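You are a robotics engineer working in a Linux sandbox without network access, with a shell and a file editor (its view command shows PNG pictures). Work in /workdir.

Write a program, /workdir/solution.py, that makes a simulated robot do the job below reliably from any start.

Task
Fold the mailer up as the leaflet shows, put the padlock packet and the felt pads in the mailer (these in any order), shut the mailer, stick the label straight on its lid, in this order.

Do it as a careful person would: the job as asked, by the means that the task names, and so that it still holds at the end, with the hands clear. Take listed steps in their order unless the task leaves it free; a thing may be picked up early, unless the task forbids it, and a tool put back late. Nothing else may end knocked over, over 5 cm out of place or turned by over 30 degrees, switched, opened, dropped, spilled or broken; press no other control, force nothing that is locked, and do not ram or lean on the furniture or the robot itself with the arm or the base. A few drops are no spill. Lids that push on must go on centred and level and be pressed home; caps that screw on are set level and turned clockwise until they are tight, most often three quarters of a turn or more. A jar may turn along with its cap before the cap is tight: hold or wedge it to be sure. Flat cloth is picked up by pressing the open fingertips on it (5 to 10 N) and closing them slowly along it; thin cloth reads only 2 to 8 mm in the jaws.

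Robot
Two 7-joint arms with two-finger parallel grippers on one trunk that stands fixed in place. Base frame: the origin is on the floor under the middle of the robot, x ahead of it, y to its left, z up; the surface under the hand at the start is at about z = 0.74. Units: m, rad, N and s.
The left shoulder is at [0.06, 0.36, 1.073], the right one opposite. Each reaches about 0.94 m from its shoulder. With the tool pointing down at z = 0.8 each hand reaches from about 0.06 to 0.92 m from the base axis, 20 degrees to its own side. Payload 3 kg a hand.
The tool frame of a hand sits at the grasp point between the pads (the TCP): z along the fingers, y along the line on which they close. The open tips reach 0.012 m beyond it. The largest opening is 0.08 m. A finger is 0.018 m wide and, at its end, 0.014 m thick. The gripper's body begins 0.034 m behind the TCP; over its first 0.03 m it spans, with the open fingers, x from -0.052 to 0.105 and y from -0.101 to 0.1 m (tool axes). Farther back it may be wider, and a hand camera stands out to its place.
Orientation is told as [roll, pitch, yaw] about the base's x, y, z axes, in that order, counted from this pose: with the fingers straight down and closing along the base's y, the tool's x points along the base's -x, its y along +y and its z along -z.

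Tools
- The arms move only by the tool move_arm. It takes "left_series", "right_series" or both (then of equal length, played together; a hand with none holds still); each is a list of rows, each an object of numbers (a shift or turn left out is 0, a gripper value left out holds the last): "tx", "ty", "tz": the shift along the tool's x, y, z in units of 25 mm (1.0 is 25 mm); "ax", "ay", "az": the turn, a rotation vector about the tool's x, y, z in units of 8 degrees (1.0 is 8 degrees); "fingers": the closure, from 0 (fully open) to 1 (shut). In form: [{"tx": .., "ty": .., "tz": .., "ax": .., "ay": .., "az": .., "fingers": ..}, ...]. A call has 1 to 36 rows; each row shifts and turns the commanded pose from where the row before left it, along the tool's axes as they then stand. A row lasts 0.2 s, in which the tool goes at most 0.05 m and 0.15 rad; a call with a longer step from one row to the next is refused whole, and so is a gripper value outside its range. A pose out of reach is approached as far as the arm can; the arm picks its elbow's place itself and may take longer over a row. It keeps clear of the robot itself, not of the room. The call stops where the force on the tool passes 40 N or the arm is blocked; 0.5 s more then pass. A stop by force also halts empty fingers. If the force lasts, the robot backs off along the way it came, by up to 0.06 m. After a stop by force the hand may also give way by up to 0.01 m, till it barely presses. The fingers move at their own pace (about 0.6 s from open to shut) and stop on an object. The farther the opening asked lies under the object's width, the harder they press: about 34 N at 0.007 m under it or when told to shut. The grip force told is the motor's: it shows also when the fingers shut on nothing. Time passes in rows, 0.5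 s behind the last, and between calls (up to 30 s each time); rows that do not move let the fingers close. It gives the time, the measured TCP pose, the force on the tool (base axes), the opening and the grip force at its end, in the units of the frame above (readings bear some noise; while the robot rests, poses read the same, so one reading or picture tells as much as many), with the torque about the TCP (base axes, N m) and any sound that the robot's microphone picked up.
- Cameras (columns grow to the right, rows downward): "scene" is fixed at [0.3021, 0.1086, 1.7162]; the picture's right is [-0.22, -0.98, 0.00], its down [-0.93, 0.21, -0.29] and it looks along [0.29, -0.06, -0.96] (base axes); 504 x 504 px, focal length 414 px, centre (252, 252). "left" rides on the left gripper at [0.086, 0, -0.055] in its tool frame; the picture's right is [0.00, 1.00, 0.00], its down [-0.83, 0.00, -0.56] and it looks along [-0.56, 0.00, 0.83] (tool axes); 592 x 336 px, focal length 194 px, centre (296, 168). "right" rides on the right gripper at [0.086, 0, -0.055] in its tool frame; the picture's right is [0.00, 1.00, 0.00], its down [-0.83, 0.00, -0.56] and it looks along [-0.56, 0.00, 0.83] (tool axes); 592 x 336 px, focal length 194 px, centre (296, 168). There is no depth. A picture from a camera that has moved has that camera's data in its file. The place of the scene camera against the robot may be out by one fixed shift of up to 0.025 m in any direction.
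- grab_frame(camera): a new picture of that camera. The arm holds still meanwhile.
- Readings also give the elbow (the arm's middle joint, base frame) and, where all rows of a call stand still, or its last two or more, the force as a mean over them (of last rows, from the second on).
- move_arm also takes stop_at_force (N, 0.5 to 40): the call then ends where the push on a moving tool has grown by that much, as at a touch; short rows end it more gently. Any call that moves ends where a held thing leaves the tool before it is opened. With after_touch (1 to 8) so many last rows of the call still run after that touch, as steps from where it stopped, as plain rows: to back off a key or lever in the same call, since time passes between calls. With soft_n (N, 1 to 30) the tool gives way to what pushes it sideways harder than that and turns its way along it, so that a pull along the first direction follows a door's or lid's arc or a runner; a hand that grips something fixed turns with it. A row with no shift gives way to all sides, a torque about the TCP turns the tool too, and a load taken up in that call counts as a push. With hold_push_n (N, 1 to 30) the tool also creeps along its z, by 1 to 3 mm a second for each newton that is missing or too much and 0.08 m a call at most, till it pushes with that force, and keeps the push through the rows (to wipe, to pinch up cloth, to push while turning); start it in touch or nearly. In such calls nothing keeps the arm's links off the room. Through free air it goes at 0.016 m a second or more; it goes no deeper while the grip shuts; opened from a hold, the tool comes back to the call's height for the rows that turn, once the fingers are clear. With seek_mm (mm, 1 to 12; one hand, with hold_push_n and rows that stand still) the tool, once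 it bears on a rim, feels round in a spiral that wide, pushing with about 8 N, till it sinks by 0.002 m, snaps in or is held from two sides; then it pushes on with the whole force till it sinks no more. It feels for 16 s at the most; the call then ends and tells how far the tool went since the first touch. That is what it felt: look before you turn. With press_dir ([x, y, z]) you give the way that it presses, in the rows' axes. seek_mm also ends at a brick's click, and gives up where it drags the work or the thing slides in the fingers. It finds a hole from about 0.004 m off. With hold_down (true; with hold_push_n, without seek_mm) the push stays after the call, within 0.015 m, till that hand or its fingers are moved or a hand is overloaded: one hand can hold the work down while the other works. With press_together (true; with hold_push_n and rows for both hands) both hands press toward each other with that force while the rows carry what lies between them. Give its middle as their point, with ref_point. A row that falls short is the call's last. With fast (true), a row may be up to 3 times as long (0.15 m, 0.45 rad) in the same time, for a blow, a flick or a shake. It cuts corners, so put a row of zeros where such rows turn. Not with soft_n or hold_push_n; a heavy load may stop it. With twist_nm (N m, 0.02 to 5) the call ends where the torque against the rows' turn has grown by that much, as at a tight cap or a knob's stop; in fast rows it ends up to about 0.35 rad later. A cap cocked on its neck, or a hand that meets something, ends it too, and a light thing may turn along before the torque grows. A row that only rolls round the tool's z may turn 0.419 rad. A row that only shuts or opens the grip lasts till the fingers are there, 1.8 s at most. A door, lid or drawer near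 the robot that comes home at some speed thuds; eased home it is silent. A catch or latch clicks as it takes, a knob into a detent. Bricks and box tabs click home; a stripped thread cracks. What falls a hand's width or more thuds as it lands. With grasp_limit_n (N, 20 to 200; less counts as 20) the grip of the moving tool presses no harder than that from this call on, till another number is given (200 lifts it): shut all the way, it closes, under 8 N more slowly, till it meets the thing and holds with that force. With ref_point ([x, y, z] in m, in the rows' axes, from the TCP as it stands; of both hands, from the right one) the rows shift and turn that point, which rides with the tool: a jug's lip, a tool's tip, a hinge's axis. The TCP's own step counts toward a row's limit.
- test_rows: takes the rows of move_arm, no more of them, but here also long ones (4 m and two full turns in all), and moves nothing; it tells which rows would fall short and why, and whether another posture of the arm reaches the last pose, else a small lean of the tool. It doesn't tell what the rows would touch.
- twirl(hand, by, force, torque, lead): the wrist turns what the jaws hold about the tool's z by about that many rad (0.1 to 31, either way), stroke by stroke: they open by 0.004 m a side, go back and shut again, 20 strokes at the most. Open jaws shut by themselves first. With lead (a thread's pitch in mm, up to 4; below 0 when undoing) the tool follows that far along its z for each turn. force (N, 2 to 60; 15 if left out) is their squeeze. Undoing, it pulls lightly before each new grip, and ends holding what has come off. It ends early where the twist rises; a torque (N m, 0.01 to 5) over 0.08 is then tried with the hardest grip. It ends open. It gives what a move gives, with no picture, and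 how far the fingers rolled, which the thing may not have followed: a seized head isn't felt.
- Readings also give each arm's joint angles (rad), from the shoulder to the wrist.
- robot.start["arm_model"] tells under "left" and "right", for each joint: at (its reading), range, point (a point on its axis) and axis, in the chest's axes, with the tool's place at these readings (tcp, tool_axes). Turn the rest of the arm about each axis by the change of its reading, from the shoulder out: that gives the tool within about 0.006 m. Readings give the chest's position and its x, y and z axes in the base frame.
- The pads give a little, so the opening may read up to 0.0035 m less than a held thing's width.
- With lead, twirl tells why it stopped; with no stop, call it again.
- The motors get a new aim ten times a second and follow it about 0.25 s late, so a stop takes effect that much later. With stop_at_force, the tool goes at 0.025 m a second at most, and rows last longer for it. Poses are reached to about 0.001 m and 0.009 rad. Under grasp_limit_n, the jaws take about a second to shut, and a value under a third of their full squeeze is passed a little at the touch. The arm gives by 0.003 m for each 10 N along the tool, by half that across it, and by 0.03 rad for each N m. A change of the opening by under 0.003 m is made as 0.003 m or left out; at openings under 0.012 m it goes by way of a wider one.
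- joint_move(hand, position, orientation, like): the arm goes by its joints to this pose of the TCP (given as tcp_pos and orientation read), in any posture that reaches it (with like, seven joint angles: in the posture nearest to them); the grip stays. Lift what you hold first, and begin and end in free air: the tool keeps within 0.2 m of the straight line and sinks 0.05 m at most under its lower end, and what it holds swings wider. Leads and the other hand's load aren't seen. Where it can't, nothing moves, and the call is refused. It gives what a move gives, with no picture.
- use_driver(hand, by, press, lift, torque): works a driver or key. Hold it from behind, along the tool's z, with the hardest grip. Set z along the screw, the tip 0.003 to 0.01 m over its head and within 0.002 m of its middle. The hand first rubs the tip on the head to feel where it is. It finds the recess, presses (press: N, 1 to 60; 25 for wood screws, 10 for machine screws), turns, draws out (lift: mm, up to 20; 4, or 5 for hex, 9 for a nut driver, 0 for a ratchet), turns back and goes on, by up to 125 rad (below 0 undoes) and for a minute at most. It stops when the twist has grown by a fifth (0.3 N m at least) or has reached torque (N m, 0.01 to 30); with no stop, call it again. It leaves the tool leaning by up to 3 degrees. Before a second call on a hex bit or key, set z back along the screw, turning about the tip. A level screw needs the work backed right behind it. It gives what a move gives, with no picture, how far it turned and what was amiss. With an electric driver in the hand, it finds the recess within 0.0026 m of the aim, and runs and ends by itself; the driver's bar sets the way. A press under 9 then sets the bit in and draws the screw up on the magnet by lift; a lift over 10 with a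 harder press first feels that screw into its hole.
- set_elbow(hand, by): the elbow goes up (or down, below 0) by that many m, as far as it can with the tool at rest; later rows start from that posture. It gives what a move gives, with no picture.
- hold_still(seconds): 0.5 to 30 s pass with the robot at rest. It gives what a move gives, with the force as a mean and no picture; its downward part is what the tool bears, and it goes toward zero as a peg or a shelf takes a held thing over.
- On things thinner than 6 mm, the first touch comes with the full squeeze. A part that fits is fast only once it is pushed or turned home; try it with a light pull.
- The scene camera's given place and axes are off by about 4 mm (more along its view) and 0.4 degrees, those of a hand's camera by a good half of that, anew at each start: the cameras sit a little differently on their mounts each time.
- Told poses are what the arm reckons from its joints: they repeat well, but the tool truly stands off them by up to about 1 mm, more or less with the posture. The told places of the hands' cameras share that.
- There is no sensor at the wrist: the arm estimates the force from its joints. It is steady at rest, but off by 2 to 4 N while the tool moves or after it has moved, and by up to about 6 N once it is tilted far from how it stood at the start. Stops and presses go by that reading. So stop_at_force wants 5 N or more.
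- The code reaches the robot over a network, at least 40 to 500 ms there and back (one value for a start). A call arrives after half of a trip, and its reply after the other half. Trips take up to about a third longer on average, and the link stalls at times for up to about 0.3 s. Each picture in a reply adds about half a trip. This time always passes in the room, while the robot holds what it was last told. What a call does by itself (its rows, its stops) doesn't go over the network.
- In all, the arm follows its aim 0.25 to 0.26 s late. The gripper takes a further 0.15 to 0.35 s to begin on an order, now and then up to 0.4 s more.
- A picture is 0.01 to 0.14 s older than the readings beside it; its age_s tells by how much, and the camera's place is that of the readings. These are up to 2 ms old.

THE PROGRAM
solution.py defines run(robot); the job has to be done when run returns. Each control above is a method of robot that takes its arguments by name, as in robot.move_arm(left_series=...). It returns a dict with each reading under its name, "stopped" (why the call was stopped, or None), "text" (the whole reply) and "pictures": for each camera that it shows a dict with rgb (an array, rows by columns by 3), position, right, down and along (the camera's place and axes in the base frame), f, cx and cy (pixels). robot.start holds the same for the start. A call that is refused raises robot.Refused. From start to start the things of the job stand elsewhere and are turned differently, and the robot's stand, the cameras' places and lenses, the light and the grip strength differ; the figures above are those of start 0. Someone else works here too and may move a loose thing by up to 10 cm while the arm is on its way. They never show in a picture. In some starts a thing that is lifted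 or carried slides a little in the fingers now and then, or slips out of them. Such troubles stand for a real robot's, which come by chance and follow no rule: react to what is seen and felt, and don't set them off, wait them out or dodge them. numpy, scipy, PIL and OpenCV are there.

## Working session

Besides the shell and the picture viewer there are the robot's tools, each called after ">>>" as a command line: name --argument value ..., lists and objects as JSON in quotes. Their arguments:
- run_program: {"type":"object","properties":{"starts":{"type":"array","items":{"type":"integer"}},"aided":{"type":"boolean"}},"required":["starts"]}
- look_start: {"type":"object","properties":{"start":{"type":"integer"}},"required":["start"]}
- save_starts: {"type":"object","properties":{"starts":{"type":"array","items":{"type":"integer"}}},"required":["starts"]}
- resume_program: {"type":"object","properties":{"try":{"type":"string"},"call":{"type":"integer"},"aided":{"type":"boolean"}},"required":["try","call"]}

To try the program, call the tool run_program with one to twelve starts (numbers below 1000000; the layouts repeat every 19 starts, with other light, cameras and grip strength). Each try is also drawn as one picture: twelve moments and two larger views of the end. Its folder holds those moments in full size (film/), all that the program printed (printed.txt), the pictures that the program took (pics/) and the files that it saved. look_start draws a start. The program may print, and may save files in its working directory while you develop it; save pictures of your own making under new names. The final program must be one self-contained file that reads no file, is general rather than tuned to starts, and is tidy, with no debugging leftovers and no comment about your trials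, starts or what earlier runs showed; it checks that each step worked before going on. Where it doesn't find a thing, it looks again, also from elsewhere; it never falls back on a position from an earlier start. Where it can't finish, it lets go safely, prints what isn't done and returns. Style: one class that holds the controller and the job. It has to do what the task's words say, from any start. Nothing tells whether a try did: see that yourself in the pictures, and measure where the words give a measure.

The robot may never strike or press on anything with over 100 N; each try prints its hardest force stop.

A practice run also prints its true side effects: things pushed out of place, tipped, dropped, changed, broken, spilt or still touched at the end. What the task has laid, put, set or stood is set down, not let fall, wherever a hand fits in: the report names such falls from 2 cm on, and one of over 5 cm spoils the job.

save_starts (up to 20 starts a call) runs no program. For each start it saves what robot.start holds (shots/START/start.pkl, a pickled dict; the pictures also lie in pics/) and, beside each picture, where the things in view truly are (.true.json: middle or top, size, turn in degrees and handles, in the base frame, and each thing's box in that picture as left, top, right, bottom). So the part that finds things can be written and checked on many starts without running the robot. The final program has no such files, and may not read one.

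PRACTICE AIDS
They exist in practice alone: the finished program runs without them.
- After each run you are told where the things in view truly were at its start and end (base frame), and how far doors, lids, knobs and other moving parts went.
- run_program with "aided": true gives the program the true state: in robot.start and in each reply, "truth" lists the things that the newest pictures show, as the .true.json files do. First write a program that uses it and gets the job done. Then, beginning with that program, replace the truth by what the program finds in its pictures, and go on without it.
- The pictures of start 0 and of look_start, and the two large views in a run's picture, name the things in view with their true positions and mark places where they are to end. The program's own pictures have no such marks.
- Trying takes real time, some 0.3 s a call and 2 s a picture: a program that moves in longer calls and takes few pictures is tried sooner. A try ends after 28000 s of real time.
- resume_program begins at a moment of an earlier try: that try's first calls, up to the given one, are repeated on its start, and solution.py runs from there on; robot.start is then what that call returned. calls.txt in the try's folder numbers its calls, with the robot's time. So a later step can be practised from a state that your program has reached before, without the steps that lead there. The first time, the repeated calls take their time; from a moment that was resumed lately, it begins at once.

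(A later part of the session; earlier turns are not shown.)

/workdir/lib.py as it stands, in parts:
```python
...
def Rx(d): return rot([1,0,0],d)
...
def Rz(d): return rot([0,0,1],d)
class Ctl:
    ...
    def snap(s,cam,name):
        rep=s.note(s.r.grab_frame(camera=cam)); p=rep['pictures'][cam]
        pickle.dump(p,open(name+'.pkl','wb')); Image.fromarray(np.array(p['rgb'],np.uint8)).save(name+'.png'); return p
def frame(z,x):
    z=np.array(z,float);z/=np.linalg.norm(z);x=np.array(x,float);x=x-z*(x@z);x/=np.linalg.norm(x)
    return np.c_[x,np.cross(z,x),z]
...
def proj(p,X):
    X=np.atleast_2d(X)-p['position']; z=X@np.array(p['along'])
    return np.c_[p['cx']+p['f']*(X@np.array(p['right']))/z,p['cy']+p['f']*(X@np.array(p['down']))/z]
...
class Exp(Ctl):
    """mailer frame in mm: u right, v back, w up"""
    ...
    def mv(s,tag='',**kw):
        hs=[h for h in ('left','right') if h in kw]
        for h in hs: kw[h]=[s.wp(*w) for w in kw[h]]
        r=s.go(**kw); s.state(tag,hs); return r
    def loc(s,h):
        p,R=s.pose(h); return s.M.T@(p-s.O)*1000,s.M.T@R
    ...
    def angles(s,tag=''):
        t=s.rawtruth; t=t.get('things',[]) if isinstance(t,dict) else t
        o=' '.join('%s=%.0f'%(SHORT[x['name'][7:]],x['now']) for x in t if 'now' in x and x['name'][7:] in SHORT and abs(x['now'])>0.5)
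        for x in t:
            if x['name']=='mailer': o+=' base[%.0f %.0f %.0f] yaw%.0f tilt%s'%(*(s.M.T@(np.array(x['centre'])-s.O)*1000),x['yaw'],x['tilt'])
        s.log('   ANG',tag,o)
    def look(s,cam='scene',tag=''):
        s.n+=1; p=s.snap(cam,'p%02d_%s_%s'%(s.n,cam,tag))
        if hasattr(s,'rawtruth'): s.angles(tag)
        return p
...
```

```bash
cd /workdir; ./show
```

```text
/workdir/runs/014_start14/
 31.5 pos      L[-18.1 14.7 22.7] e[-0.1 -0.3 -0.3|0] F[1.5 0.3 -0.2] g80.0 R[-17.7 -149.4 11.7] e[0.3 0.2 -0.6|0] F[0.6 2.1 1.5] g0.0
 33.0 hold     L[-17.6 15.1 17.7] e[0.4 0.1 5.2|0] F[-3.0 -3.4 17.6] g79.2
   ANG  FW=18 base[-0 1 1] yaw-94 tilt0
 35.2 a60      R[-18.2 -101.2 51.8] e[-0.2 -0.7 0.2|0] F[1.2 -2.1 -1.4] g0.0
   ANG  FW=58 base[-0 2 1] yaw-94 tilt0
 37.5 a135     R[-19.0 -38.3 45.5] e[-1.0 -0.5 1.2|0] F[0.8 0.3 6.8] g0.0
   ANG  FW=132 base[-0 2 1] yaw-94 tilt0
 39.8 back     R[-18.2 -103.9 49.6] e[-0.2 0.2 0.4|0] F[0.3 1.7 0.9] g0.0
   ANG  FW=66 base[-0 2 1] yaw-94 tilt0
 42.0 a135     R[-18.6 -38.2 45.2] e[-0.6 -0.4 0.9|0] F[2.6 0.6 5.0] g0.0
   ANG  FW=132 base[-0 2 1] yaw-94 tilt0
 44.7 held 6.8 R[-18.6 -37.9 45.0] e[-0.6 -0.1 0.7|0] F[2.1 -0.2 4.3] g0.0
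 47.0 back     R[-19.0 -104.4 49.8] e[-1.0 -0.2 0.6|0] F[1.5 2.2 1.1] g0.0
   ANG  FW=75 base[1 2 1] yaw-94 tilt0
 49.2 a135     R[-18.3 -38.2 45.5] e[-0.3 -0.4 1.2|0] F[1.2 -1.0 4.7] g0.0
   ANG  FW=132 base[1 2 1] yaw-94 tilt0
 54.9 held 12.9 R[-18.3 -38.2 45.5] e[-0.3 -0.4 1.2|0] F[1.0 -0.7 4.5] g0.0
 57.2 back     R[-18.0 -104.2 49.3] e[0.0 -0.0 0.1|0] F[1.1 3.3 2.2] g0.0
   ANG  FW=78 base[1 2 1] yaw-94 tilt0
 59.5 a135     R[-18.4 -38.2 45.5] e[-0.4 -0.4 1.2|0] F[-0.3 0.2 4.7] g0.0
   ANG  FW=132 base[1 2 1] yaw-94 tilt0
 70.1 held 23.3 R[-18.3 -37.9 45.2] e[-0.3 -0.1 0.9|0] F[-0.4 0.4 4.4] g0.0
 72.4 back     R[-18.4 -104.3 49.7] e[-0.4 -0.2 0.5|0] F[1.0 3.0 1.2] g0.0
   ANG  FW=78 base[1 2 1] yaw-94 tilt0
 74.7 a135     R[-18.4 -38.0 45.3] e[-0.4 -0.2 1.0|0] F[0.0 0.0 3.7] g0.0
   ANG  FW=132 base[1 2 1] yaw-94 tilt0
105.3 held 62.1 R[-18.3 -38.1 45.2] e[-0.3 -0.3 0.9|0] F[-0.2 0.1 3.4] g0.0
107.6 back     R[-18.3 -104.2 50.8] e[-0.3 -0.1 1.6|0] F[-0.3 1.8 -1.4] g0.0
   ANG  FW=78 base[1 2 1] yaw-94 tilt0
109.9 a135     R[-18.2 -38.0 45.3] e[-0.2 -0.2 1.0|0] F[-0.8 -1.1 2.4] g0.0
   ANG  FW=132 base[1 2 1] yaw-94 tilt0
171.2 held 128.9 R[-17.9 -38.0 45.3] e[0.1 -0.3 1.0|0] F[0.4 -1.2 2.2] g0.0
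173.7 back     R[-18.4 -104.2 50.0] e[-0.4 -0.1 0.8|0] F[1.9 1.1 0.8] g0.0
   ANG  FW=78 base[1 3 1] yaw-94 tilt0
   ANG  FW=78 base[1 3 1] yaw-94 tilt0
```

```bash
cd /workdir; cat > solution.py <<'E'
import sys,time; sys.path.insert(0,'/workdir')
from lib import *
def run(robot):
    c=Exp(robot); c.O=np.array([0.433,-0.034,0.74]); c.M=Rz(-94)
    RL=Rx(-28)@Rz(-179)@D
    def arc(a):
        t=np.radians(a)
        R=Rx(np.interp(a,[0,90],[25,35]))@D
        r=np.interp(a,[0,40],[58,52])
        Q=np.array([-18,-59-r*np.cos(t)-1.5*np.sin(t),1.5+r*np.sin(t)-1.5*np.cos(t)])
        return (Q-R@[-9,0,12.4],R)
    p=c.loc('left')[0]
    c.mv('pos',left=[(p+[0,0,5],RL),([-18,15,23],RL)],right=[(arc(90)[0]+[0,-80,0],arc(0)[1]),(arc(5)[0]+[0,-20,0],arc(0)[1])])
    c.mv('hold',left=[([-18,15,12.5],RL)],step=0.003); c.angles()
    c.mv('a150',right=[arc(a) for a in range(10,151,10)],hold=20); c.angles()
    c.mv('back',right=[arc(a) for a in range(140,60,-10)]); c.angles()
    p=c.loc('right')[0]
    def ear(a,side,r=40,h=45):
        t=np.radians(a); n=np.array([-np.sin(t),np.cos(t),0])
        off=1.5+9*abs(n[1])+13.5*abs(n[0])
        return (np.array([96,-57,h])+r*np.array([np.cos(t),np.sin(t),0])-side*off*n,D)
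    c.mv('over',right=[(p+[0,-10,50],D),([136,-100,100],D),(ear(15,-1)[0]+[0,0,50],D),ear(15,-1)]); c.angles()
    c.mv('e-30',right=[ear(a,-1) for a in range(0,-31,-10)],hold=3); c.angles()
    c.mv('e-80',right=[ear(a,-1) for a in range(-40,-81,-10)],hold=15); c.angles(); c.look('scene')
    c.mv('rel',right=[ear(a,-1) for a in range(-70,11,10)]); c.angles()
    c.mv('round',right=[(ear(10,-1)[0]+[0,0,50],D),(ear(-75,1)[0]+[0,0,50],D),ear(-75,1)]); c.angles()
    c.mv('e+60',right=[ear(a,1) for a in range(-70,61,10)],hold=15); c.angles()
    c.mv('rel',right=[ear(a,1) for a in range(50,-11,-10)]); c.angles()
    c.look('scene')
E
```

```text
(no output)
```

>>> resume_program --try "012_start14" --call 15 --aided true

```text
start 14: the program ran to its end; ended at 67 s after 13 calls; force stops 1, the hardest at 40 N; side effects: order is still touched; picture: runs/015_start14/film.png
truly, at the start (base frame, m): mailer middle [0.485, -0.03, 0.741], turned -91.0 degrees; padlock packet middle [0.571, 0.37, 0.765], turned -161.0 degrees; mailer inside top [0.489, -0.03, 0.743], turned -91.0 degrees; felt pads middle [0.598, 0.274, 0.763], turned -170.0 degrees; address label middle [0.606, -0.434, 0.815], turned -88.0 degrees; mailer left inner wall middle [0.49, 0.169, 0.741], turned to 0.0 degrees (shut 90.0, open 0.0); mailer left wall top middle [0.489, 0.135, 0.741], turned to 0.0 degrees (shut 90.0, open 0.0); order board middle [0.585, 0.322, 0.747], turned -165.0 degrees; mailer left outer wall middle [0.488, 0.1, 0.741], turned to -0.0 degrees (shut 90.0, open 0.0); mailer left back ear middle [0.577, 0.089, 0.741], turned to 0.0 degrees (shut 90.0, open 0.0); mailer right lid wing middle [0.662, -0.145, 0.741], turned to 0.0 degrees (shut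 90.0, open 0.0); mailer right back ear middle [0.571, -0.153, 0.741], turned to 0.0 degrees (shut 90.0, open 0.0); mailer right wall top middle [0.481, -0.195, 0.741], turned to 0.0 degrees (shut 90.0, open 0.0); mailer right inner wall middle [0.48, -0.229, 0.741], turned to 0.0 degrees (shut 90.0, open 0.0); mailer left front ear middle [0.399, 0.093, 0.741], turned to -0.0 degrees (shut 90.0, open 0.0); mailer left lid wing middle [0.668, 0.076, 0.741], turned to 0.0 degrees (shut 90.0, open 0.0)
truly, at the end (base frame, m): mailer middle [0.468, -0.035, 0.741], turned -84.0 degrees; padlock packet middle [0.571, 0.37, 0.765], turned -161.0 degrees; mailer inside top [0.472, -0.035, 0.743], turned -84.0 degrees; felt pads middle [0.598, 0.274, 0.763], turned -170.0 degrees; address label middle [0.606, -0.434, 0.815], turned -88.0 degrees; mailer front wall middle [0.402, -0.043, 0.772], turned to 76.5 degrees (shut 90.0, open 0.0); mailer right front ear middle [0.413, -0.163, 0.77], turned to -6.1 degrees (shut 90.0, open 0.0); mailer back wall middle [0.558, -0.026, 0.741], turned to -0.0 degrees (shut 90.0, open 0.0); mailer left outer wall middle [0.454, 0.094, 0.742], turned to 0.0 degrees (shut 90.0, open 0.0); mailer left front ear middle [0.386, 0.077, 0.77], turned to -6.2 degrees (shut 90.0, open 0.0); mailer right outer wall middle [0.482, -0.165, 0.742], turned to 0.0 degrees (shut 90.0, open 0.0); mailer left back ear middle [0.543, 0.095, 0.742], turned to 0.1 degrees (shut 90.0, open 0.0); mailer left wall top middle [0.45, 0.128, 0.742], turned to -0.0 degrees (shut 90.0, open 0.0); mailer right wall top middle [0.486, -0.199, 0.742], turned to 0.0 degrees (shut 90.0, open 0.0); mailer right inner wall middle [0.489, -0.233, 0.742], turned to 0.0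 degrees (shut 90.0, open 0.0); mailer right back ear middle [0.57, -0.146, 0.742], turned to 0.1 degrees (shut 90.0, open 0.0)
truly, parts that move: mailer left inner wall turns from 90 (shut) to 0 (open) degrees: 0 at the start, 0 to 0 on the way, -0 at the end; mailer left wall top turns from 90 (shut) to 0 (open) degrees: 0 at the start, 0 to 0 on the way, -0 at the end; mailer left outer wall turns from 90 (shut) to 0 (open) degrees: -0 at the start, -0 to 0.1 on the way, 0 at the end; mailer left back ear turns from 90 (shut) to 0 (open) degrees: 0 at the start, 0 to 0.1 on the way, 0.1 at the end; mailer right lid wing turns from 90 (shut) to 0 (open) degrees: 0 at the start, 0 to 0 on the way, 0 at the end; mailer right back ear turns from 90 (shut) to 0 (open) degrees: 0 at the start, 0 to 0.1 on the way, 0.1 at the end; mailer right wall top turns from 90 (shut) to 0 (open) degrees: 0 at the start, 0 to 0 on the way, 0 at the end; mailer right inner wall turns from 90 (shut) to 0 (open) degrees: 0 at the start, 0 to 0 on the way, 0 at the end
```

```bash
cd /workdir; ./show 2 1
```

```text
/workdir/runs/015_start14/
 31.5 pos      L[-18.1 14.7 22.7] e[-0.1 -0.3 -0.3|0] F[1.5 0.3 -0.2] g80.0 R[-17.7 -149.4 11.7] e[0.3 0.2 -0.6|0] F[0.6 2.1 1.5] g0.0
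 33.0 hold     L[-17.6 15.1 17.7] e[0.4 0.1 5.2|0] F[-3.0 -3.4 17.6] g79.2
   ANG  FW=18 base[-0 1 1] yaw-94 tilt0
 40.6 a150     R[-18.8 -30.3 36.9] e[-0.8 -1.1 3.1|0] F[3.1 -4.7 12.3] g0.0
   ANG  FW=145 lFE=-24 rFE=-24 base[-0 2 1] yaw-94 tilt0
 42.9 back     R[-18.0 -92.4 55.5] e[0.0 0.1 0.1|0] F[1.5 2.2 2.5] g0.0
   ANG  FW=82 lFE=-9 rFE=-9 base[-0 2 1] yaw-94 tilt0
 46.2 over     R[131.0 -33.1 45.3] e[-0.1 0.3 0.3|0] F[-0.3 1.9 1.8] g0.0
   ANG  rFE=-9 FW=82 lFE=-9 base[-0 2 1] yaw-94 tilt0
 48.2 e-30     R[138.2 -62.8 45.4] e[-0.4 0.3 0.4|0] F[2.4 4.0 -0.9] g0.0
   ANG  rFE=-13 FW=72 lFE=-9 base[-0 2 1] yaw-94 tilt0
 52.9 e-80     R[119.2 -93.6 45.1] e[0.2 -0.1 0.1|0] F[2.2 4.8 2.1] g0.0
   ANG  rFE=-4 FW=37 lFE=-4 base[0 0 1] yaw-95 tilt0
   ANG  rFE=-4 FW=37 lFE=-4 base[0 0 1] yaw-95 tilt0
 55.8 rel      R[132.8 -37.5 45.6] e[-0.3 0.0 0.6|0] F[0.5 -0.6 0.7] g0.0
   ANG  rFE=-6 FW=60 lFE=-6 base[0 0 1] yaw-95 tilt0
 57.7 round    R[89.8 -100.0 67.8] e[0.0 0.0 0.0|0] F[0.4 2.7 -0.1] g0.0 STOP row 6 (left hand): the force on the tool passed its limit at 40 N (the readings
   ANG  rFE=-6 FW=59 lFE=-6 base[-0 1 1] yaw-95 tilt0
 64.2 e+60     R[131.5 -31.1 45.0] e[0.2 0.1 0.0|0] F[0.6 1.0 1.5] g0.0
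   ANG  rFE=-6 FW=76 lFE=-6 base[-1 35 1] yaw-84 tilt0
 66.3 rel      R[133.0 -76.2 45.5] e[-0.1 0.3 0.5|0] F[2.4 1.6 0.1] g0.0
   ANG  FW=76 rFE=-6 lFE=-6 base[-1 35 2] yaw-84 tilt0
   ANG  FW=76 rFE=-6 lFE=-6 base[-1 35 1] yaw-84 tilt0
```

```bash
cd /workdir; tail -16 runs/015_start14/calls.txt | cut -c1-420; ls runs/015_start14/film
```

```text
13 24.9 s move_arm
14 27.1 s move_arm
15 30.0 s move_arm
16 31.5 s move_arm
17 33.0 s move_arm
18 40.6 s move_arm
19 42.9 s move_arm
20 46.2 s move_arm
21 48.2 s move_arm
22 52.9 s move_arm
23 53.1 s grab_frame
24 55.8 s move_arm
25 57.7 s move_arm
26 64.2 s move_arm
27 66.3 s move_arm
28 66.5 s grab_frame
00_27s.png
01_33s.png
02_33s.png
03_41s.png
04_46s.png
05_53s.png
06_53s.png
07_53s.png
08_64s.png
09_66s.png
10_66s.png
11_67s.png
```

View /workdir/runs/015_start14/film.png

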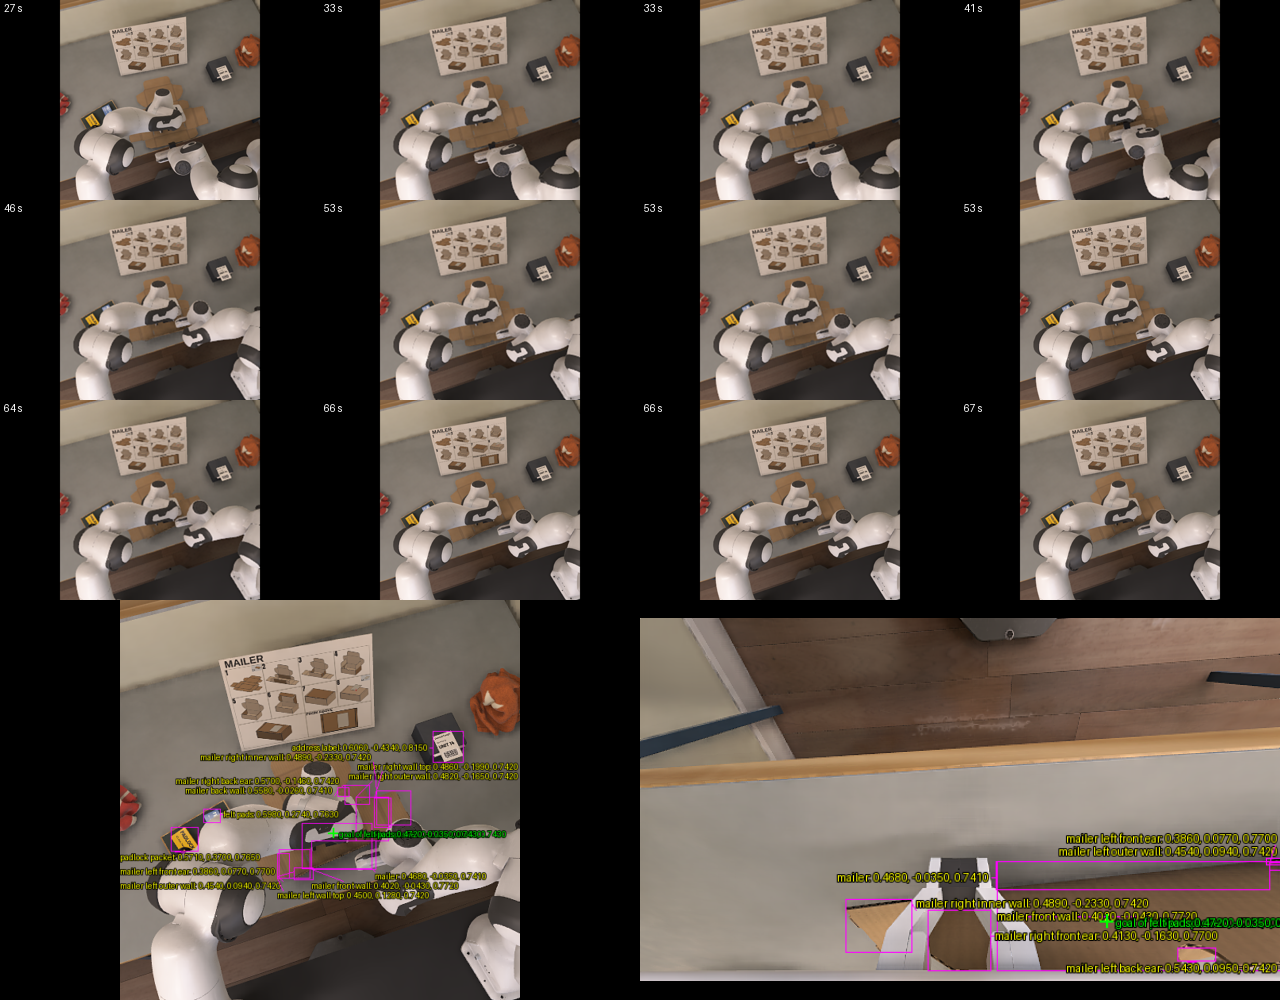

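```bash
cd /workdir; cat ortho.py; cat > lay.py <<'E'
import pickle,json,cv2,numpy as np
from lib import *
tiles=[]
for s in range(19):
    st=pickle.load(open(f'shots/{s}/start.pkl','rb'))
    p=st['pictures']['scene']
    xs=np.arange(0.95,0.05,-0.003); ys=np.arange(0.6,-0.6,-0.003)
    X,Y=np.meshgrid(xs,ys,indexing='ij')
    uv=proj(p,np.c_[X.ravel(),Y.ravel(),np.full(X.size,0.74)]).reshape(*X.shape,2).astype(np.float32)
    im=cv2.remap(np.array(p['rgb'],np.uint8),uv[...,0],uv[...,1],cv2.INTER_LINEAR)
    for x in (0.2,0.3,0.4):
        r=int((0.95-x)/0.003); im[r,::4]=(0,255,255)
    cv2.putText(im,str(s),(3,20),0,0.7,(255,255,0),2)
    tiles.append(im)
tiles.append(tiles[0]*0)
Image.fromarray(np.vstack([np.hstack(tiles[i:i+4]) for i in range(0,20,4)])).save('v/a.png')
E
python3 lay.py
```

```text
from lib import *
import cv2
def ortho(p,o,a,b,ra,rb,res,grid=0.01,lab=True):
    """plane through o with axes a (right), b (up)"""
    A=np.arange(ra[0],ra[1],res);B=np.arange(rb[1],rb[0],-res)
    AA,BB=np.meshgrid(A,B)
    X=np.array(o)+AA.reshape(-1,1)*np.array(a)+BB.reshape(-1,1)*np.array(b)
    uv=proj(p,X).reshape(len(B),len(A),2).astype(np.float32)-0.5
    im=cv2.remap(np.array(p['rgb'],np.uint8),uv[...,0],uv[...,1],cv2.INTER_CUBIC)
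    if grid:
        ov=im.copy()
        for g in np.arange(np.ceil(ra[0]/grid),ra[1]/grid):
            x=int(round((g*grid-ra[0])/res)); cv2.line(ov,(x,0),(x,len(B)),(0,255,255),1); cv2.putText(im,'%d'%round(g*grid*1000),(x+2,10),0,0.33,(255,255,0))
        for g in np.arange(np.ceil(rb[0]/grid),rb[1]/grid):
            y=int(round((rb[1]-g*grid)/res)); cv2.line(ov,(0,y),(len(A),y),(0,255,255),1); cv2.putText(im,'%d'%round(g*grid*1000),(0,y-2),0,0.33,(255,255,0))
        im=cv2.addWeighted(im,0.75,ov,0.25,0)
    return im
```

View /workdir/v/a.png

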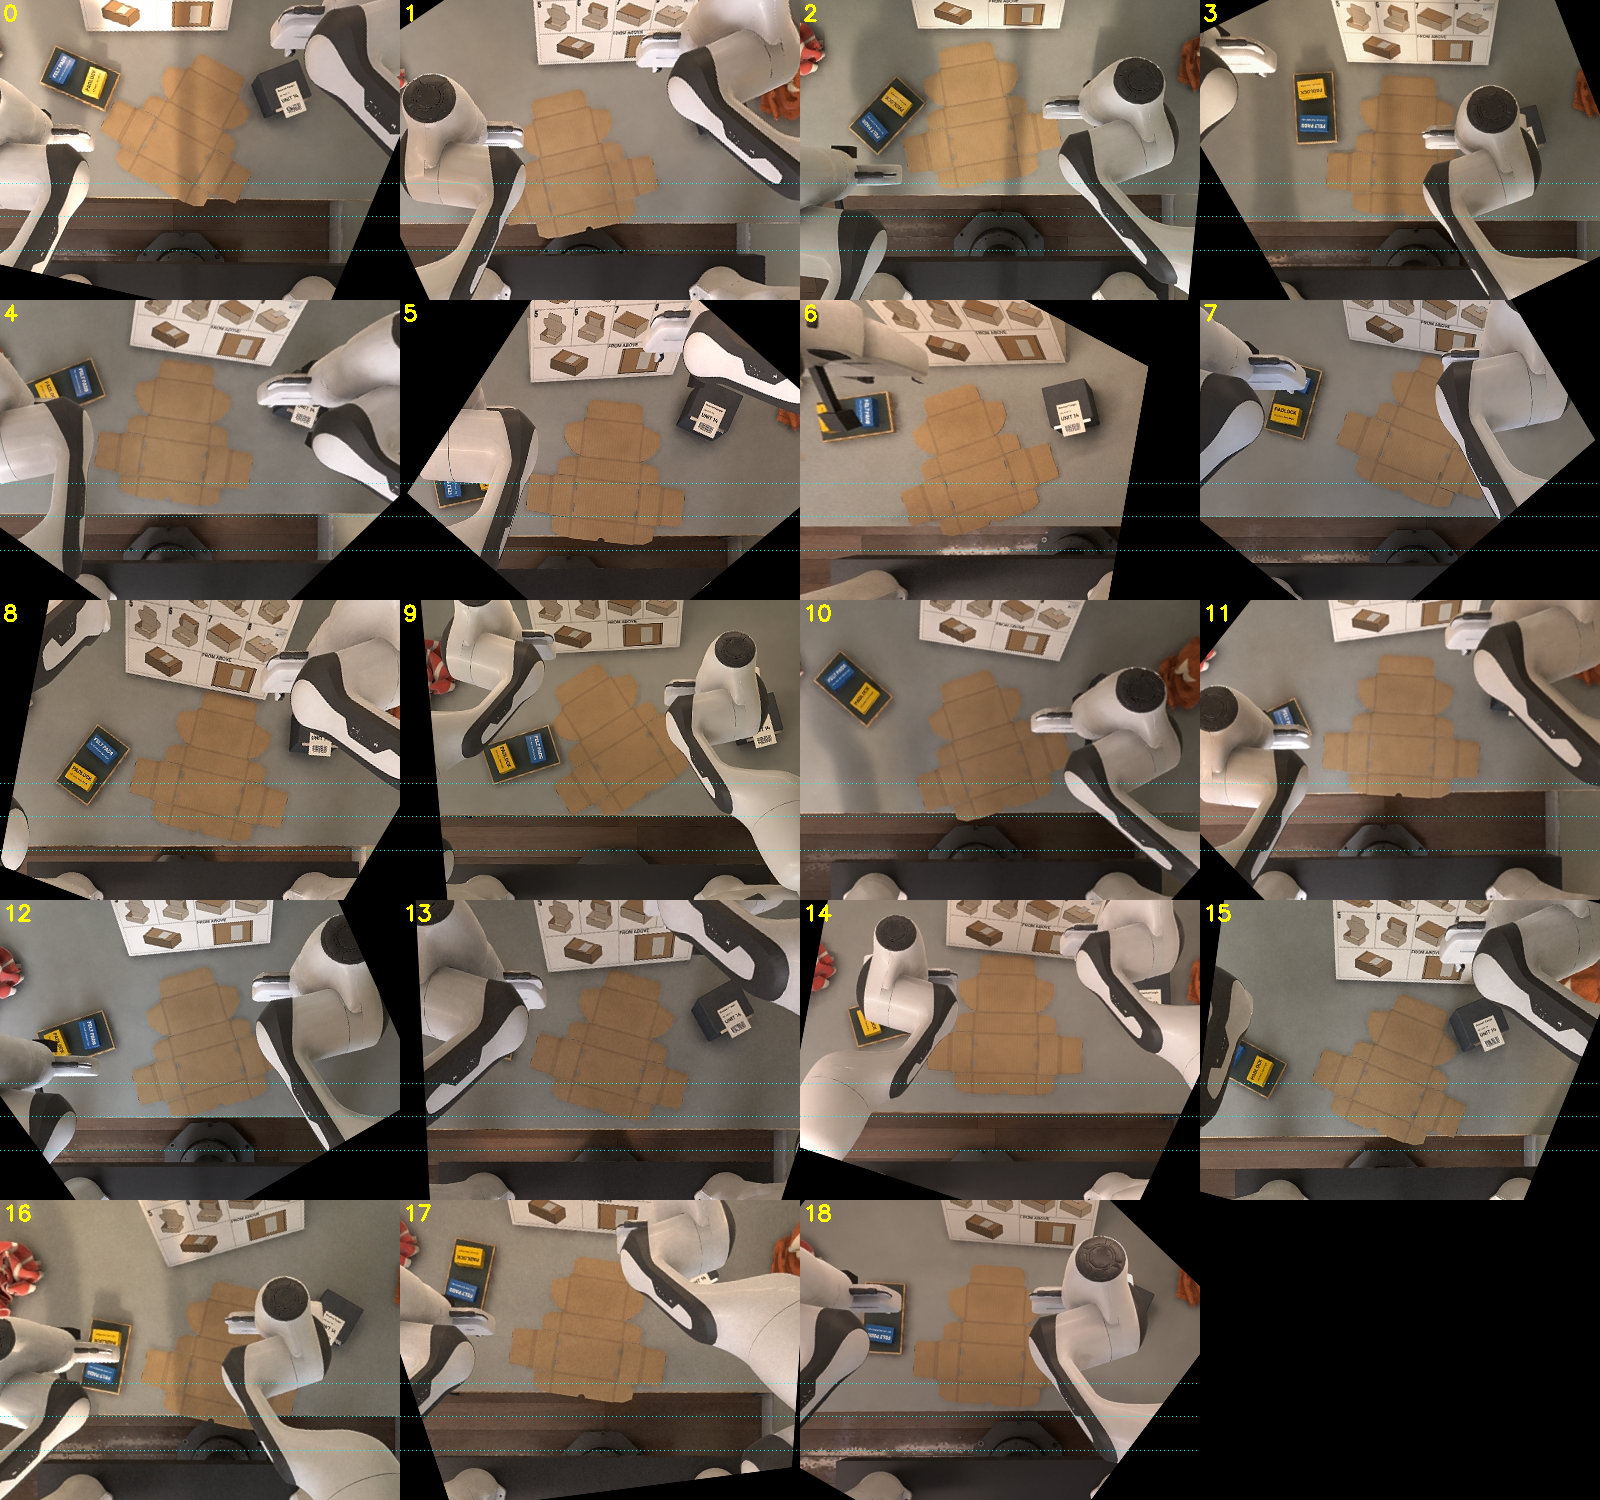

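```bash
cd /workdir; cat > job.py <<'E'
"""Fold a roll-end mailer, pack it, shut it and label it.

Lengths are in mm and angles in degrees, in the bench frame: u to the robot's right, v away from it,
w up from the table. A place is (u, v, yaw). A hand's pose is (u, v, w, azimuth, pitch, roll): the
azimuth is where its camera sits, a positive pitch leans the hand toward the camera.
Moves are written for the right hand; side -1 mirrors them for the left.
"""
import cv2
import numpy as np
from scipy.spatial.transform import Rotation

LEFT, RIGHT = -1, 1
HAND = {LEFT: 'left', RIGHT: 'right'}
TO_BENCH = np.array([[0., -1, 0], [1, 0, 0], [0, 0, 1]])
TABLE = np.array([0, 0, 0.74])
TIP = 12.4
OPEN, SHUT = 80., 0.


def cos(a):
    return np.cos(np.radians(a))


def sin(a):
    return np.sin(np.radians(a))


def turn(axis, angle):
    return Rotation.from_rotvec(np.radians(angle) * np.asarray(axis, float)).as_matrix()


def axes(pose):
    """The tool's axes, as columns."""
    return Rotation.from_euler('ZYX', pose[3:6], degrees=True).as_matrix() * [1, -1, -1]


def pose_at(point, azimuth, pitch=0., roll=0., spot=(0, 0, 0)):
    """The pose that brings a spot of the tool to a point."""
    pose = np.array([*point, azimuth, pitch, roll], float)
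    pose[:3] -= axes(pose) @ spot
    return pose


def shifted(pose, u=0., v=0., w=0.):
    return pose + np.array([u, v, w, 0, 0, 0])


def placed(pose, place, side=RIGHT):
    """A pose given in a place's frame (mirrored for the left side), in the bench frame."""
    u, v, w, azimuth, pitch, roll = pose
    if side == LEFT:
        u, azimuth, roll = -u, -180 - azimuth, -roll
    c, s = cos(place[2]), sin(place[2])
    return np.array([place[0] + c * u - s * v, place[1] + s * u + c * v, w, azimuth + place[2], pitch, roll])


def blank_panels():
    """name: (parent, point on the crease, crease axis, outline) of the flat blank."""
    def both(half):
        return half + [(-u, v) for u, v in half[::-1]]

    panels = {
        'base': (None, (0, 0), (1, 0), both([(98.3, -59), (98.3, 59)])),
        'front wall': ('base', (0, -59), (-1, 0), both([(95, -121.7), (95, -59)])),
        'back wall': ('base', (0, 59), (1, 0), both([(95, 59), (95, 121.9)])),
        'lid': ('back wall', (0, 121.9), (1, 0), both([(87.2, 121.9), (87.2, 236.6)])),
        'tuck flap': ('lid', (0, 236.6), (1, 0),
                      both([(82.5, 236.6), (82.5, 271.5), (79.5, 282.5), (71.5, 290.5), (60.5, 293.5)])),
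    }
    ear = [(95, 62.5), (145, 63), (149, 66.5), (149, 104), (124, 118.5), (95, 120)]
    wing = [(87.2, 124), (103, 129), (117, 139), (131, 156), (141, 175), (141, 212), (87.2, 230)]
    for side, name in HAND.items():
        for part, parent, outline in (
                ('front ear', 'front wall', [(u, -v) for u, v in ear]),
                ('back ear', 'back wall', ear),
                ('lid wing', 'lid', wing),
                ('outer wall', 'base', [(98.3, -60.5), (161.2, -60.5), (161.2, 60.5), (98.3, 60.5)]),
                ('wall top', name + ' outer wall', [(161.2, -56.5), (168.1, -56.5), (168.1, 56.5), (161.2, 56.5)]),
                ('inner wall', name + ' wall top', [(168.1, -56.5), (229, -53), (229, 53), (168.1, 56.5)])):
            panels[f'{name} {part}'] = (parent, (side * outline[0][0], 0), (0, -side),
                                        [(side * u, v) for u, v in outline])
    return panels


PANELS = blank_panels()


def panel_frames(place, folds):
    """name: (rotation, shift) that carry the flat blank's points to the bench frame."""
    frames = {}
    for name, (parent, point, axis, _) in PANELS.items():
        if parent is None:
            frames[name] = turn((0, 0, 1), place[2]), np.array([place[0], place[1], 0.])
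        else:
            outer, shift = frames[parent]
            fold, point = turn((*axis, 0), folds.get(name, 0.)), np.array([*point, 1.5])
            frames[name] = outer @ fold, shift + outer @ (point - fold @ point)
    return frames


class Trouble(Exception):
    """A step did not work."""


class Packer:
    def __init__(self, robot):
        self.robot = robot
        self.reply = robot.start
        self.aim = {side: np.array([0, 0, 0, -90., 0, 0]) for side in HAND}
        for side in HAND:
            self.aim[side] = self.measured(side)
        self.box = None
        self.edge = None

    # ---- motion

    def measured(self, side):
        name = HAND[side]
        tool = TO_BENCH @ Rotation.from_euler('xyz', self.reply[name + '_orientation']).as_matrix() * [-1, 1, -1]
        angles = Rotation.from_matrix(tool * [1, -1, -1]).as_euler('ZYX', degrees=True)
        angles[0] += 360 * np.round((self.aim[side][3] - angles[0]) / 360)
        return np.r_[TO_BENCH @ (self.reply[name + '_tcp_pos'] - TABLE) * 1000, angles]

    def force(self, side):
        return TO_BENCH @ self.reply[HAND[side] + '_ft_force']

    def gap(self, side):
        return self.reply[HAND[side] + '_finger_gap'] * 1000

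    def move(self, paths, step=35., wait=0., **options):
        """Lead the hands through paths {side: [pose or (pose, opening), ...]}; tells whether they ran through."""
        stations = []
        now = {side: self.aim[side] for side in paths}
        for i in range(max(map(len, paths.values()))):
            goals = {side: path[min(i, len(path) - 1)] for side, path in paths.items()}
            goals = {side: goal if isinstance(goal, tuple) else (goal, None) for side, goal in goals.items()}
            count = 1
            for side, (goal, _) in goals.items():
                change = goal - now[side]
                count = max(count, np.linalg.norm(change[:3]) / step,
                            np.hypot(abs(change[3]) + abs(change[5] * sin(goal[4])), np.hypot(*change[4:])) / 8)
            count = int(np.ceil(count))
            for k in range(1, count + 1):
                stations.append({side: (now[side] + (goal - now[side]) * k / count, opening)
                                 for side, (goal, opening) in goals.items()})
            now = {side: goal for side, (goal, _) in goals.items()}
        stations += [stations[-1]] * round(wait / 0.2)
        for first in range(0, len(stations), 36):
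            series = {HAND[side] + '_series': [] for side in paths}
            for station in stations[first:first + 36]:
                for side, (pose, opening) in station.items():
                    tool = axes(self.aim[side])
                    shift = tool.T @ (pose - self.aim[side])[:3] / 25
                    spin = Rotation.from_matrix(tool.T @ axes(pose)).as_rotvec(degrees=True) / 8
                    row = dict(zip(('tx', 'ty', 'tz', 'ax', 'ay', 'az'), map(float, (*shift, *spin))))
                    if opening is not None:
                        row['fingers'] = float(1 - opening / OPEN)
                    series[HAND[side] + '_series'].append(row)
                    self.aim[side] = pose
            self.reply = self.robot.move_arm(**series, **options)
            if self.reply['stopped']:
                for side in HAND if 'limit' in self.reply['stopped'] else paths:
                    self.aim[side] = self.measured(side)
                return False
        return True

    def on_box(self, side, path):
        """A path written for the right hand in the mailer's frame, as that side's path in the bench frame."""
        return [(placed(item[0], self.box, side), item[1]) if isinstance(item, tuple) else placed(item, self.box, side)
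                for item in path]

    def work(self, side, path, **options):
        return self.move({side: self.on_box(side, path)}, **options)

    def rest(self, seconds):
        self.reply = self.robot.hold_still(seconds=seconds)
E
cat > dev.py <<'E'
"""development harness: truth, logging, clearances, resume"""
import sys,pickle,os,json,itertools
sys.path.insert(0,'/workdir')
import numpy as np, cv2
from PIL import Image
import job
from job import *
SHORT={'front wall':'FW','back wall':'BW','lid':'LID','tuck flap':'TF','base':'base'}
for S,s_ in (('left','l'),('right','r')):
    for a,b in (('front ear','FE'),('back ear','BE'),('outer wall','OW'),('wall top','WT'),('inner wall','IW'),('lid wing','WG')): SHORT[S+' '+a]=s_+b
def boxpts(x,y,z,d=5):
    g=[np.linspace(a,b,max(2,int(abs(b-a)/d)+1)) for a,b in (x,y,z)]
    P=np.array(list(itertools.product(*g)))
    return P[np.any([(P[:,i]==g[i][0])|(P[:,i]==g[i][-1]) for i in range(3)],0)]
def cyl(r,z):
    return np.array([(r*cos(a),r*sin(a),zz) for a in range(0,360,10) for zz in np.arange(z[0],z[1]+1,8)])
FIX={'body':np.r_[boxpts((-21,21),(-100,100),(-50,-34)),boxpts((-29,29),(-100,100),(-100,-55))],'block':boxpts((-52,-28),(-18,18),(-83,-45)),
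     'stalk':boxpts((30,75),(-10,10),(-78,-62)),'cam':boxpts((75,112),(-21,21),(-80,-47)),'link7':cyl(46,(-230,-105))}
def hand_parts(pose,gap):
    F=np.array([(x,gap/2+t*np.interp(z,[-34,-23,5,12.4],[24,24,14,13.5]),z) for x in (-9,-3,3,9) for t in (0,.5,1) for z in np.linspace(-34,12.4,17)])
    R=axes(pose)
    return {k:P@R.T+pose[:3] for k,P in {**FIX,'f+':F,'f-':F*[1,-1,1]}.items()}
def poly_dist(P,poly):
    poly=np.array(poly,float); a=poly; b=np.roll(poly,-1,0); e=b-a
    t=np.clip(((P[:,None,:2]-a)*e).sum(2)/(e*e).sum(1),0,1)
    d=np.linalg.norm(P[:,None,:2]-a-t[...,None]*e,axis=2).min(1)
    cr=e[:,0]*(P[:,None,1]-a[:,1])-e[:,1]*(P[:,None,0]-a[:,0])
    d[(cr>=0).all(1)|(cr<=0).all(1)]=0
    return np.hypot(d,np.maximum(abs(P[:,2]-1.5)-1.5,0))
def clearance(pose,gap,frames,lim=4):
    out=[]
    for k,P in hand_parts(pose,gap).items():
        if P[:,2].min()<lim: out.append('%s/table %.0f'%(k,P[:,2].min()))
        for n,(R,t) in frames.items():
            d=poly_dist((P-t)@R,PANELS[n][3]).min()
            if d<lim: out.append('%s/%s %.0f'%(k,SHORT[n],d))
    return out
def hands_apart(a,ga,b,gb):
    from scipy.spatial import cKDTree
    A=hand_parts(a,ga);B=hand_parts(b,gb); T={k:cKDTree(P) for k,P in B.items()}
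    return min((T[kb].query(P)[0].min(),ka,kb) for ka,P in A.items() for kb in B)
def arm_points(model,chest,q):
    """joint origins and axes in the bench frame"""
    R=np.eye(3);t=np.zeros(3);out=[]
    for j,qq in zip(model['joints'],q):
        p=R@j['point']+t; a=R@j['axis']; out.append((TO_BENCH@(p+chest-TABLE)*1000,TO_BENCH@a))
        Q=turn(a/np.linalg.norm(a),np.degrees(qq-j['at'])); R=Q@R; t=Q@(t-p)+p
    return out
def relative(pose,place):
    c,s=cos(place[2]),sin(place[2]); d=pose[:2]-place[:2]
    return np.r_[c*d[0]+s*d[1],-s*d[0]+c*d[1],pose[2],pose[3]-place[2],pose[4:]]
def bench(p): return TO_BENCH@(np.array(p)-TABLE)*1000
class Tap:
    def __init__(s,robot,dev): s.r=robot; s.d=dev; s.start=robot.start; s.Refused=robot.Refused
    def __getattr__(s,k):
        def call(**kw):
            rep=getattr(s.r,k)(**kw); s.d.calls+=1; s.d.note(rep); return rep
        return call
class Dev(Packer):
    KEEP=None
    def __init__(s,robot,resume=None,edge=None):
        s.f=open('log.txt','w'); s.T={}; s.calls=0; s.npic=0; s.fresh=set(); s.quiet=False; s.model=robot.start.get('arm_model')
        super().__init__(Tap(robot,s)); s.edge=edge
        if resume:
            d=pickle.load(open('/workdir/runs/%s/state_%d.pkl'%resume,'rb')); s.__dict__.update(d); s.npic=0
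        s.note(robot.start)
    def mark(s,name):
        pickle.dump({k:v for k,v in s.__dict__.items() if k not in ('f','robot','reply','quiet')},open('state_%d.pkl'%s.calls,'wb'))
        s.log('== %s: call %d, t=%.0f'%(name,s.calls,s.reply['time']))
    def log(s,*a): print(*a,file=s.f,flush=True)
    def note(s,rep):
        t=rep.get('truth')
        if t is not None:
            t=t.get('things',[]) if isinstance(t,dict) else t
            s.fresh={x['name'] for x in t}
            for x in t: s.T[x['name']]=x
    def true_place(s,name='mailer'):
        m=s.T[name]; yaw=m['yaw']+90
        if name=='mailer':
            for n,sg in (('front wall',-1),('back wall',1)):
                if 'mailer '+n in s.fresh and 'mailer' not in s.fresh: pass
        return np.r_[bench(m['centre'])[:2],(yaw+180)%360-180]
    def true_folds(s): return {k[7:]:x['now'] for k,x in s.T.items() if 'now' in x and k[7:] in PANELS}
    def true_frames(s):
        fr=panel_frames(s.true_place(),s.true_folds())
        return fr
    def status(s):
        if 'mailer' not in s.T: return ''
        o=' '.join('%s%s=%.0f'%('' if 'mailer '+k in s.fresh else '~',SHORT[k],a) for k,a in s.true_folds().items() if abs(a)>1.5)
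        m=s.T['mailer']; ref=s.box if s.box is not None else np.zeros(3)
        r=relative(np.r_[bench(m['centre']),s.true_place()[2],0,0],ref)
        return o+' %sbox[%.0f %.0f %.0f|%.0f] t%s'%('' if 'mailer' in s.fresh else '~',*r[:4],m['tilt'])
    def move(s,paths,tag='',**kw):
        ok=super().move(paths,**kw)
        if s.quiet and ok: return ok
        t='%5.1f %s'%(s.reply['time'],tag or sys._getframe(2 if sys._getframe(1).f_code.co_name=='work' else 1).f_lineno)
        ref=s.box if s.box is not None else np.zeros(3)
        for h in paths:
            m=s.measured(h); e=m-s.aim[h]
            t+=' %s[%.0f %.0f %.0f]'%(HAND[h][0].upper(),*relative(m,ref)[:3])
            if abs(e).max()>1.5: t+=' e[%.0f %.0f %.0f|%.0f]'%(*e[:3],abs(e[3:]).max())
            if np.linalg.norm(s.force(h))>4: t+=' F[%.0f %.0f %.0f]'%tuple(s.force(h))
            if 0.5<s.gap(h)<78.5: t+=' g%.1f'%s.gap(h)
            if 'mailer' in s.T and s.T['mailer']['tilt']<3:
                c=clearance(m,s.gap(h),s.true_frames(),2.5)
                if c: t+=' {'+', '.join(c)+'}'
        d=hands_apart(s.measured(LEFT),s.gap(LEFT),s.measured(RIGHT),s.gap(RIGHT))
        if d[0]<25: t+=' HANDS %.0f %s/%s'%d
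        if s.reply['stopped']: t+=' STOP '+str(s.reply['stopped'])[:110]
        for l in s.reply['text'].split('\n'):
            k=l.split(':')[0]
            if not (k.startswith(('left_','right_','chest','time','stop')) or 'joints allow' in k): t+=' | '+l[:160]
        st=s.status()
        if st!=getattr(s,'laststatus',None): t+='\n        '+st
        s.laststatus=st; s.log(t); return ok
    def snap(s,cam='scene',tag=''):
        s.npic+=1; p=s.robot.grab_frame(camera=cam)['pictures'][cam]; n='p%02d_%s_%s'%(s.npic,cam,tag)
        pickle.dump({**p,'truth':dict(s.T),'fresh':s.fresh,'hands':{h:(s.measured(h),s.gap(h)) for h in HAND}},open(n+'.pkl','wb')); Image.fromarray(np.array(p['rgb'],np.uint8)).save(n+'.png')
        st=s.status()
        if st!=getattr(s,'laststatus',None): s.log('   (%s) %s'%(tag,st))
        s.laststatus=st
        return p
E
python3 - <<'E'
import pickle,json
st=pickle.load(open('/workdir/shots/14/start.pkl','rb'))
print(st.keys()); m=st['arm_model']; print(m.keys()); print(json.dumps(m['right'])[:1500])
E
```

```text
dict_keys(['stopped', 'text', 'time', 'left_tcp_pos', 'left_orientation', 'left_ft_force', 'left_wrist_torque', 'left_finger_gap', 'left_grip_force', 'left_joint angles', 'left_elbow', 'right_tcp_pos', 'right_orientation', 'right_ft_force', 'right_wrist_torque', 'right_finger_gap', 'right_grip_force', 'right_joint angles', 'right_elbow', 'chest position', 'chest axes', 'pictures', 'arm_model'])
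dict_keys(['left', 'right'])
{"at": [0.16389, 0.10524, 0.09913, 1.92527, -0.01187, 1.1116, 0.26738], "range": [[-2.86234, 2.86234], [-1.72788, 1.72788], [-2.86234, 2.86234], [0.10472, 3.03687], [-2.86234, 2.86234], [-0.57596, 3.12414], [-3.64774, 2.07694]], "point": [[0.06, -0.36, 0.0], [0.06, -0.36, 0.0], [0.0927, -0.3546, 0.3143], [0.1719, -0.3332, 0.3056], [0.5394, -0.2335, 0.2094], [0.5394, -0.2335, 0.2094], [0.6243, -0.2102, 0.1024]], "axis": [[0.0, 0.0, 1.0], [-0.1631, 0.9866, 0.0], [0.1036, 0.0171, 0.9945], [-0.2594, 0.9657, 0.0104], [0.8645, 0.237, -0.4432], [-0.2645, 0.9644, -0.0002], [0.0002, -0.0001, -1.0]], "slides": [false, false, false, false, false, false, false], "tcp": [0.6243, -0.2102, 0.0024], "tool_axes": [[-1.0, -0.0003, -0.0002], [-0.0003, 1.0, -0.0001], [0.0002, -0.0001, -1.0]]}
```

```bash
cd /workdir; cat >> job.py <<'E'

    def press(self, side, point, azimuth, pitch, force=14., card=3.):
        """Press both open fingertips on flat card at a point of the mailer."""
        touch = pose_at((*point, card - 0.4), azimuth, pitch, spot=(9 * np.sign(pitch), 0, TIP))
        self.work(side, [(shifted(touch, w=40), OPEN), shifted(touch, w=5)])
        self.work(side, [shifted(touch, w=-0.3 * force)], step=3.)

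    def lift(self, side, height):
        pose = self.aim[side].copy()
        pose[2] = height
        self.move({side: [pose]})

    def park(self, *sides, azimuth=-90.):
        self.move({side: [placed(np.array([300, 400, 280, azimuth, 0, 0.]), (0, 0, 0), side)] for side in sides})

    # ---- folding

    def drag(self, target):
        grip = relative_pose(self.aim[LEFT], self.box)
        self.move({LEFT: [placed(grip, self.box + (target - self.box) * k / 6) for k in range(1, 7)]}, step=6.)

    def bend_back_crease(self):
        def arc(angle):
            radius = np.interp(angle, [0, 104], [172.5, 160])
            return pose_at((50, 59 - radius * cos(angle), 1.5 + radius * sin(angle)), 90, -30, spot=(9, 0, TIP))
        start = arc(-4.5)
        self.work(RIGHT, [(shifted(start, v=-22, w=70), SHUT), shifted(start, v=-22), start])
        self.work(RIGHT, [arc(a) for a in range(-2, 20, 3)])
        self.work(RIGHT, [arc(a) for a in range(20, 61, 5)])
        self.work(RIGHT, [arc(a) for a in range(64, 105, 5)], wait=4.)
        self.work(RIGHT, [arc(a) for a in range(94, 43, -10)])


def relative_pose(pose, place):
    c, s = cos(place[2]), sin(place[2])
    u, v = pose[:2] - place[:2]
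    return np.array([c * u + s * v, c * v - s * u, pose[2], pose[3] - place[2], *pose[4:]])
E
cat > solution.py <<'E'
import sys; sys.path.insert(0,'/workdir')
from dev import *
def run(robot):
    c=Dev(robot,edge=306); c.box=c.true_place()
    c.park(LEFT,RIGHT,azimuth=90); c.snap()
    target=np.array([c.box[0],c.edge+121.7-25,0])
    for i in range(3):
        c.press(LEFT,(20,100),90,28,force=11)
        d=target-c.box
        if abs(d[1])<4 and abs(d[2])<3: break
        c.drag(c.box+d*1.1); c.lift(LEFT,25); c.box=c.true_place()
    c.mark('held')
    c.work(LEFT,[shifted(relative_pose(placed(c.aim[LEFT],(0,0,0)),c.box),w=0)*0+pose_at((20,100,-2),90,28,spot=(9,0,TIP))])
    c.bend_back_crease(); c.snap()
    c.lift(LEFT,60); c.snap()
    c.mark('standing')
E
```

```text
(no output)
```

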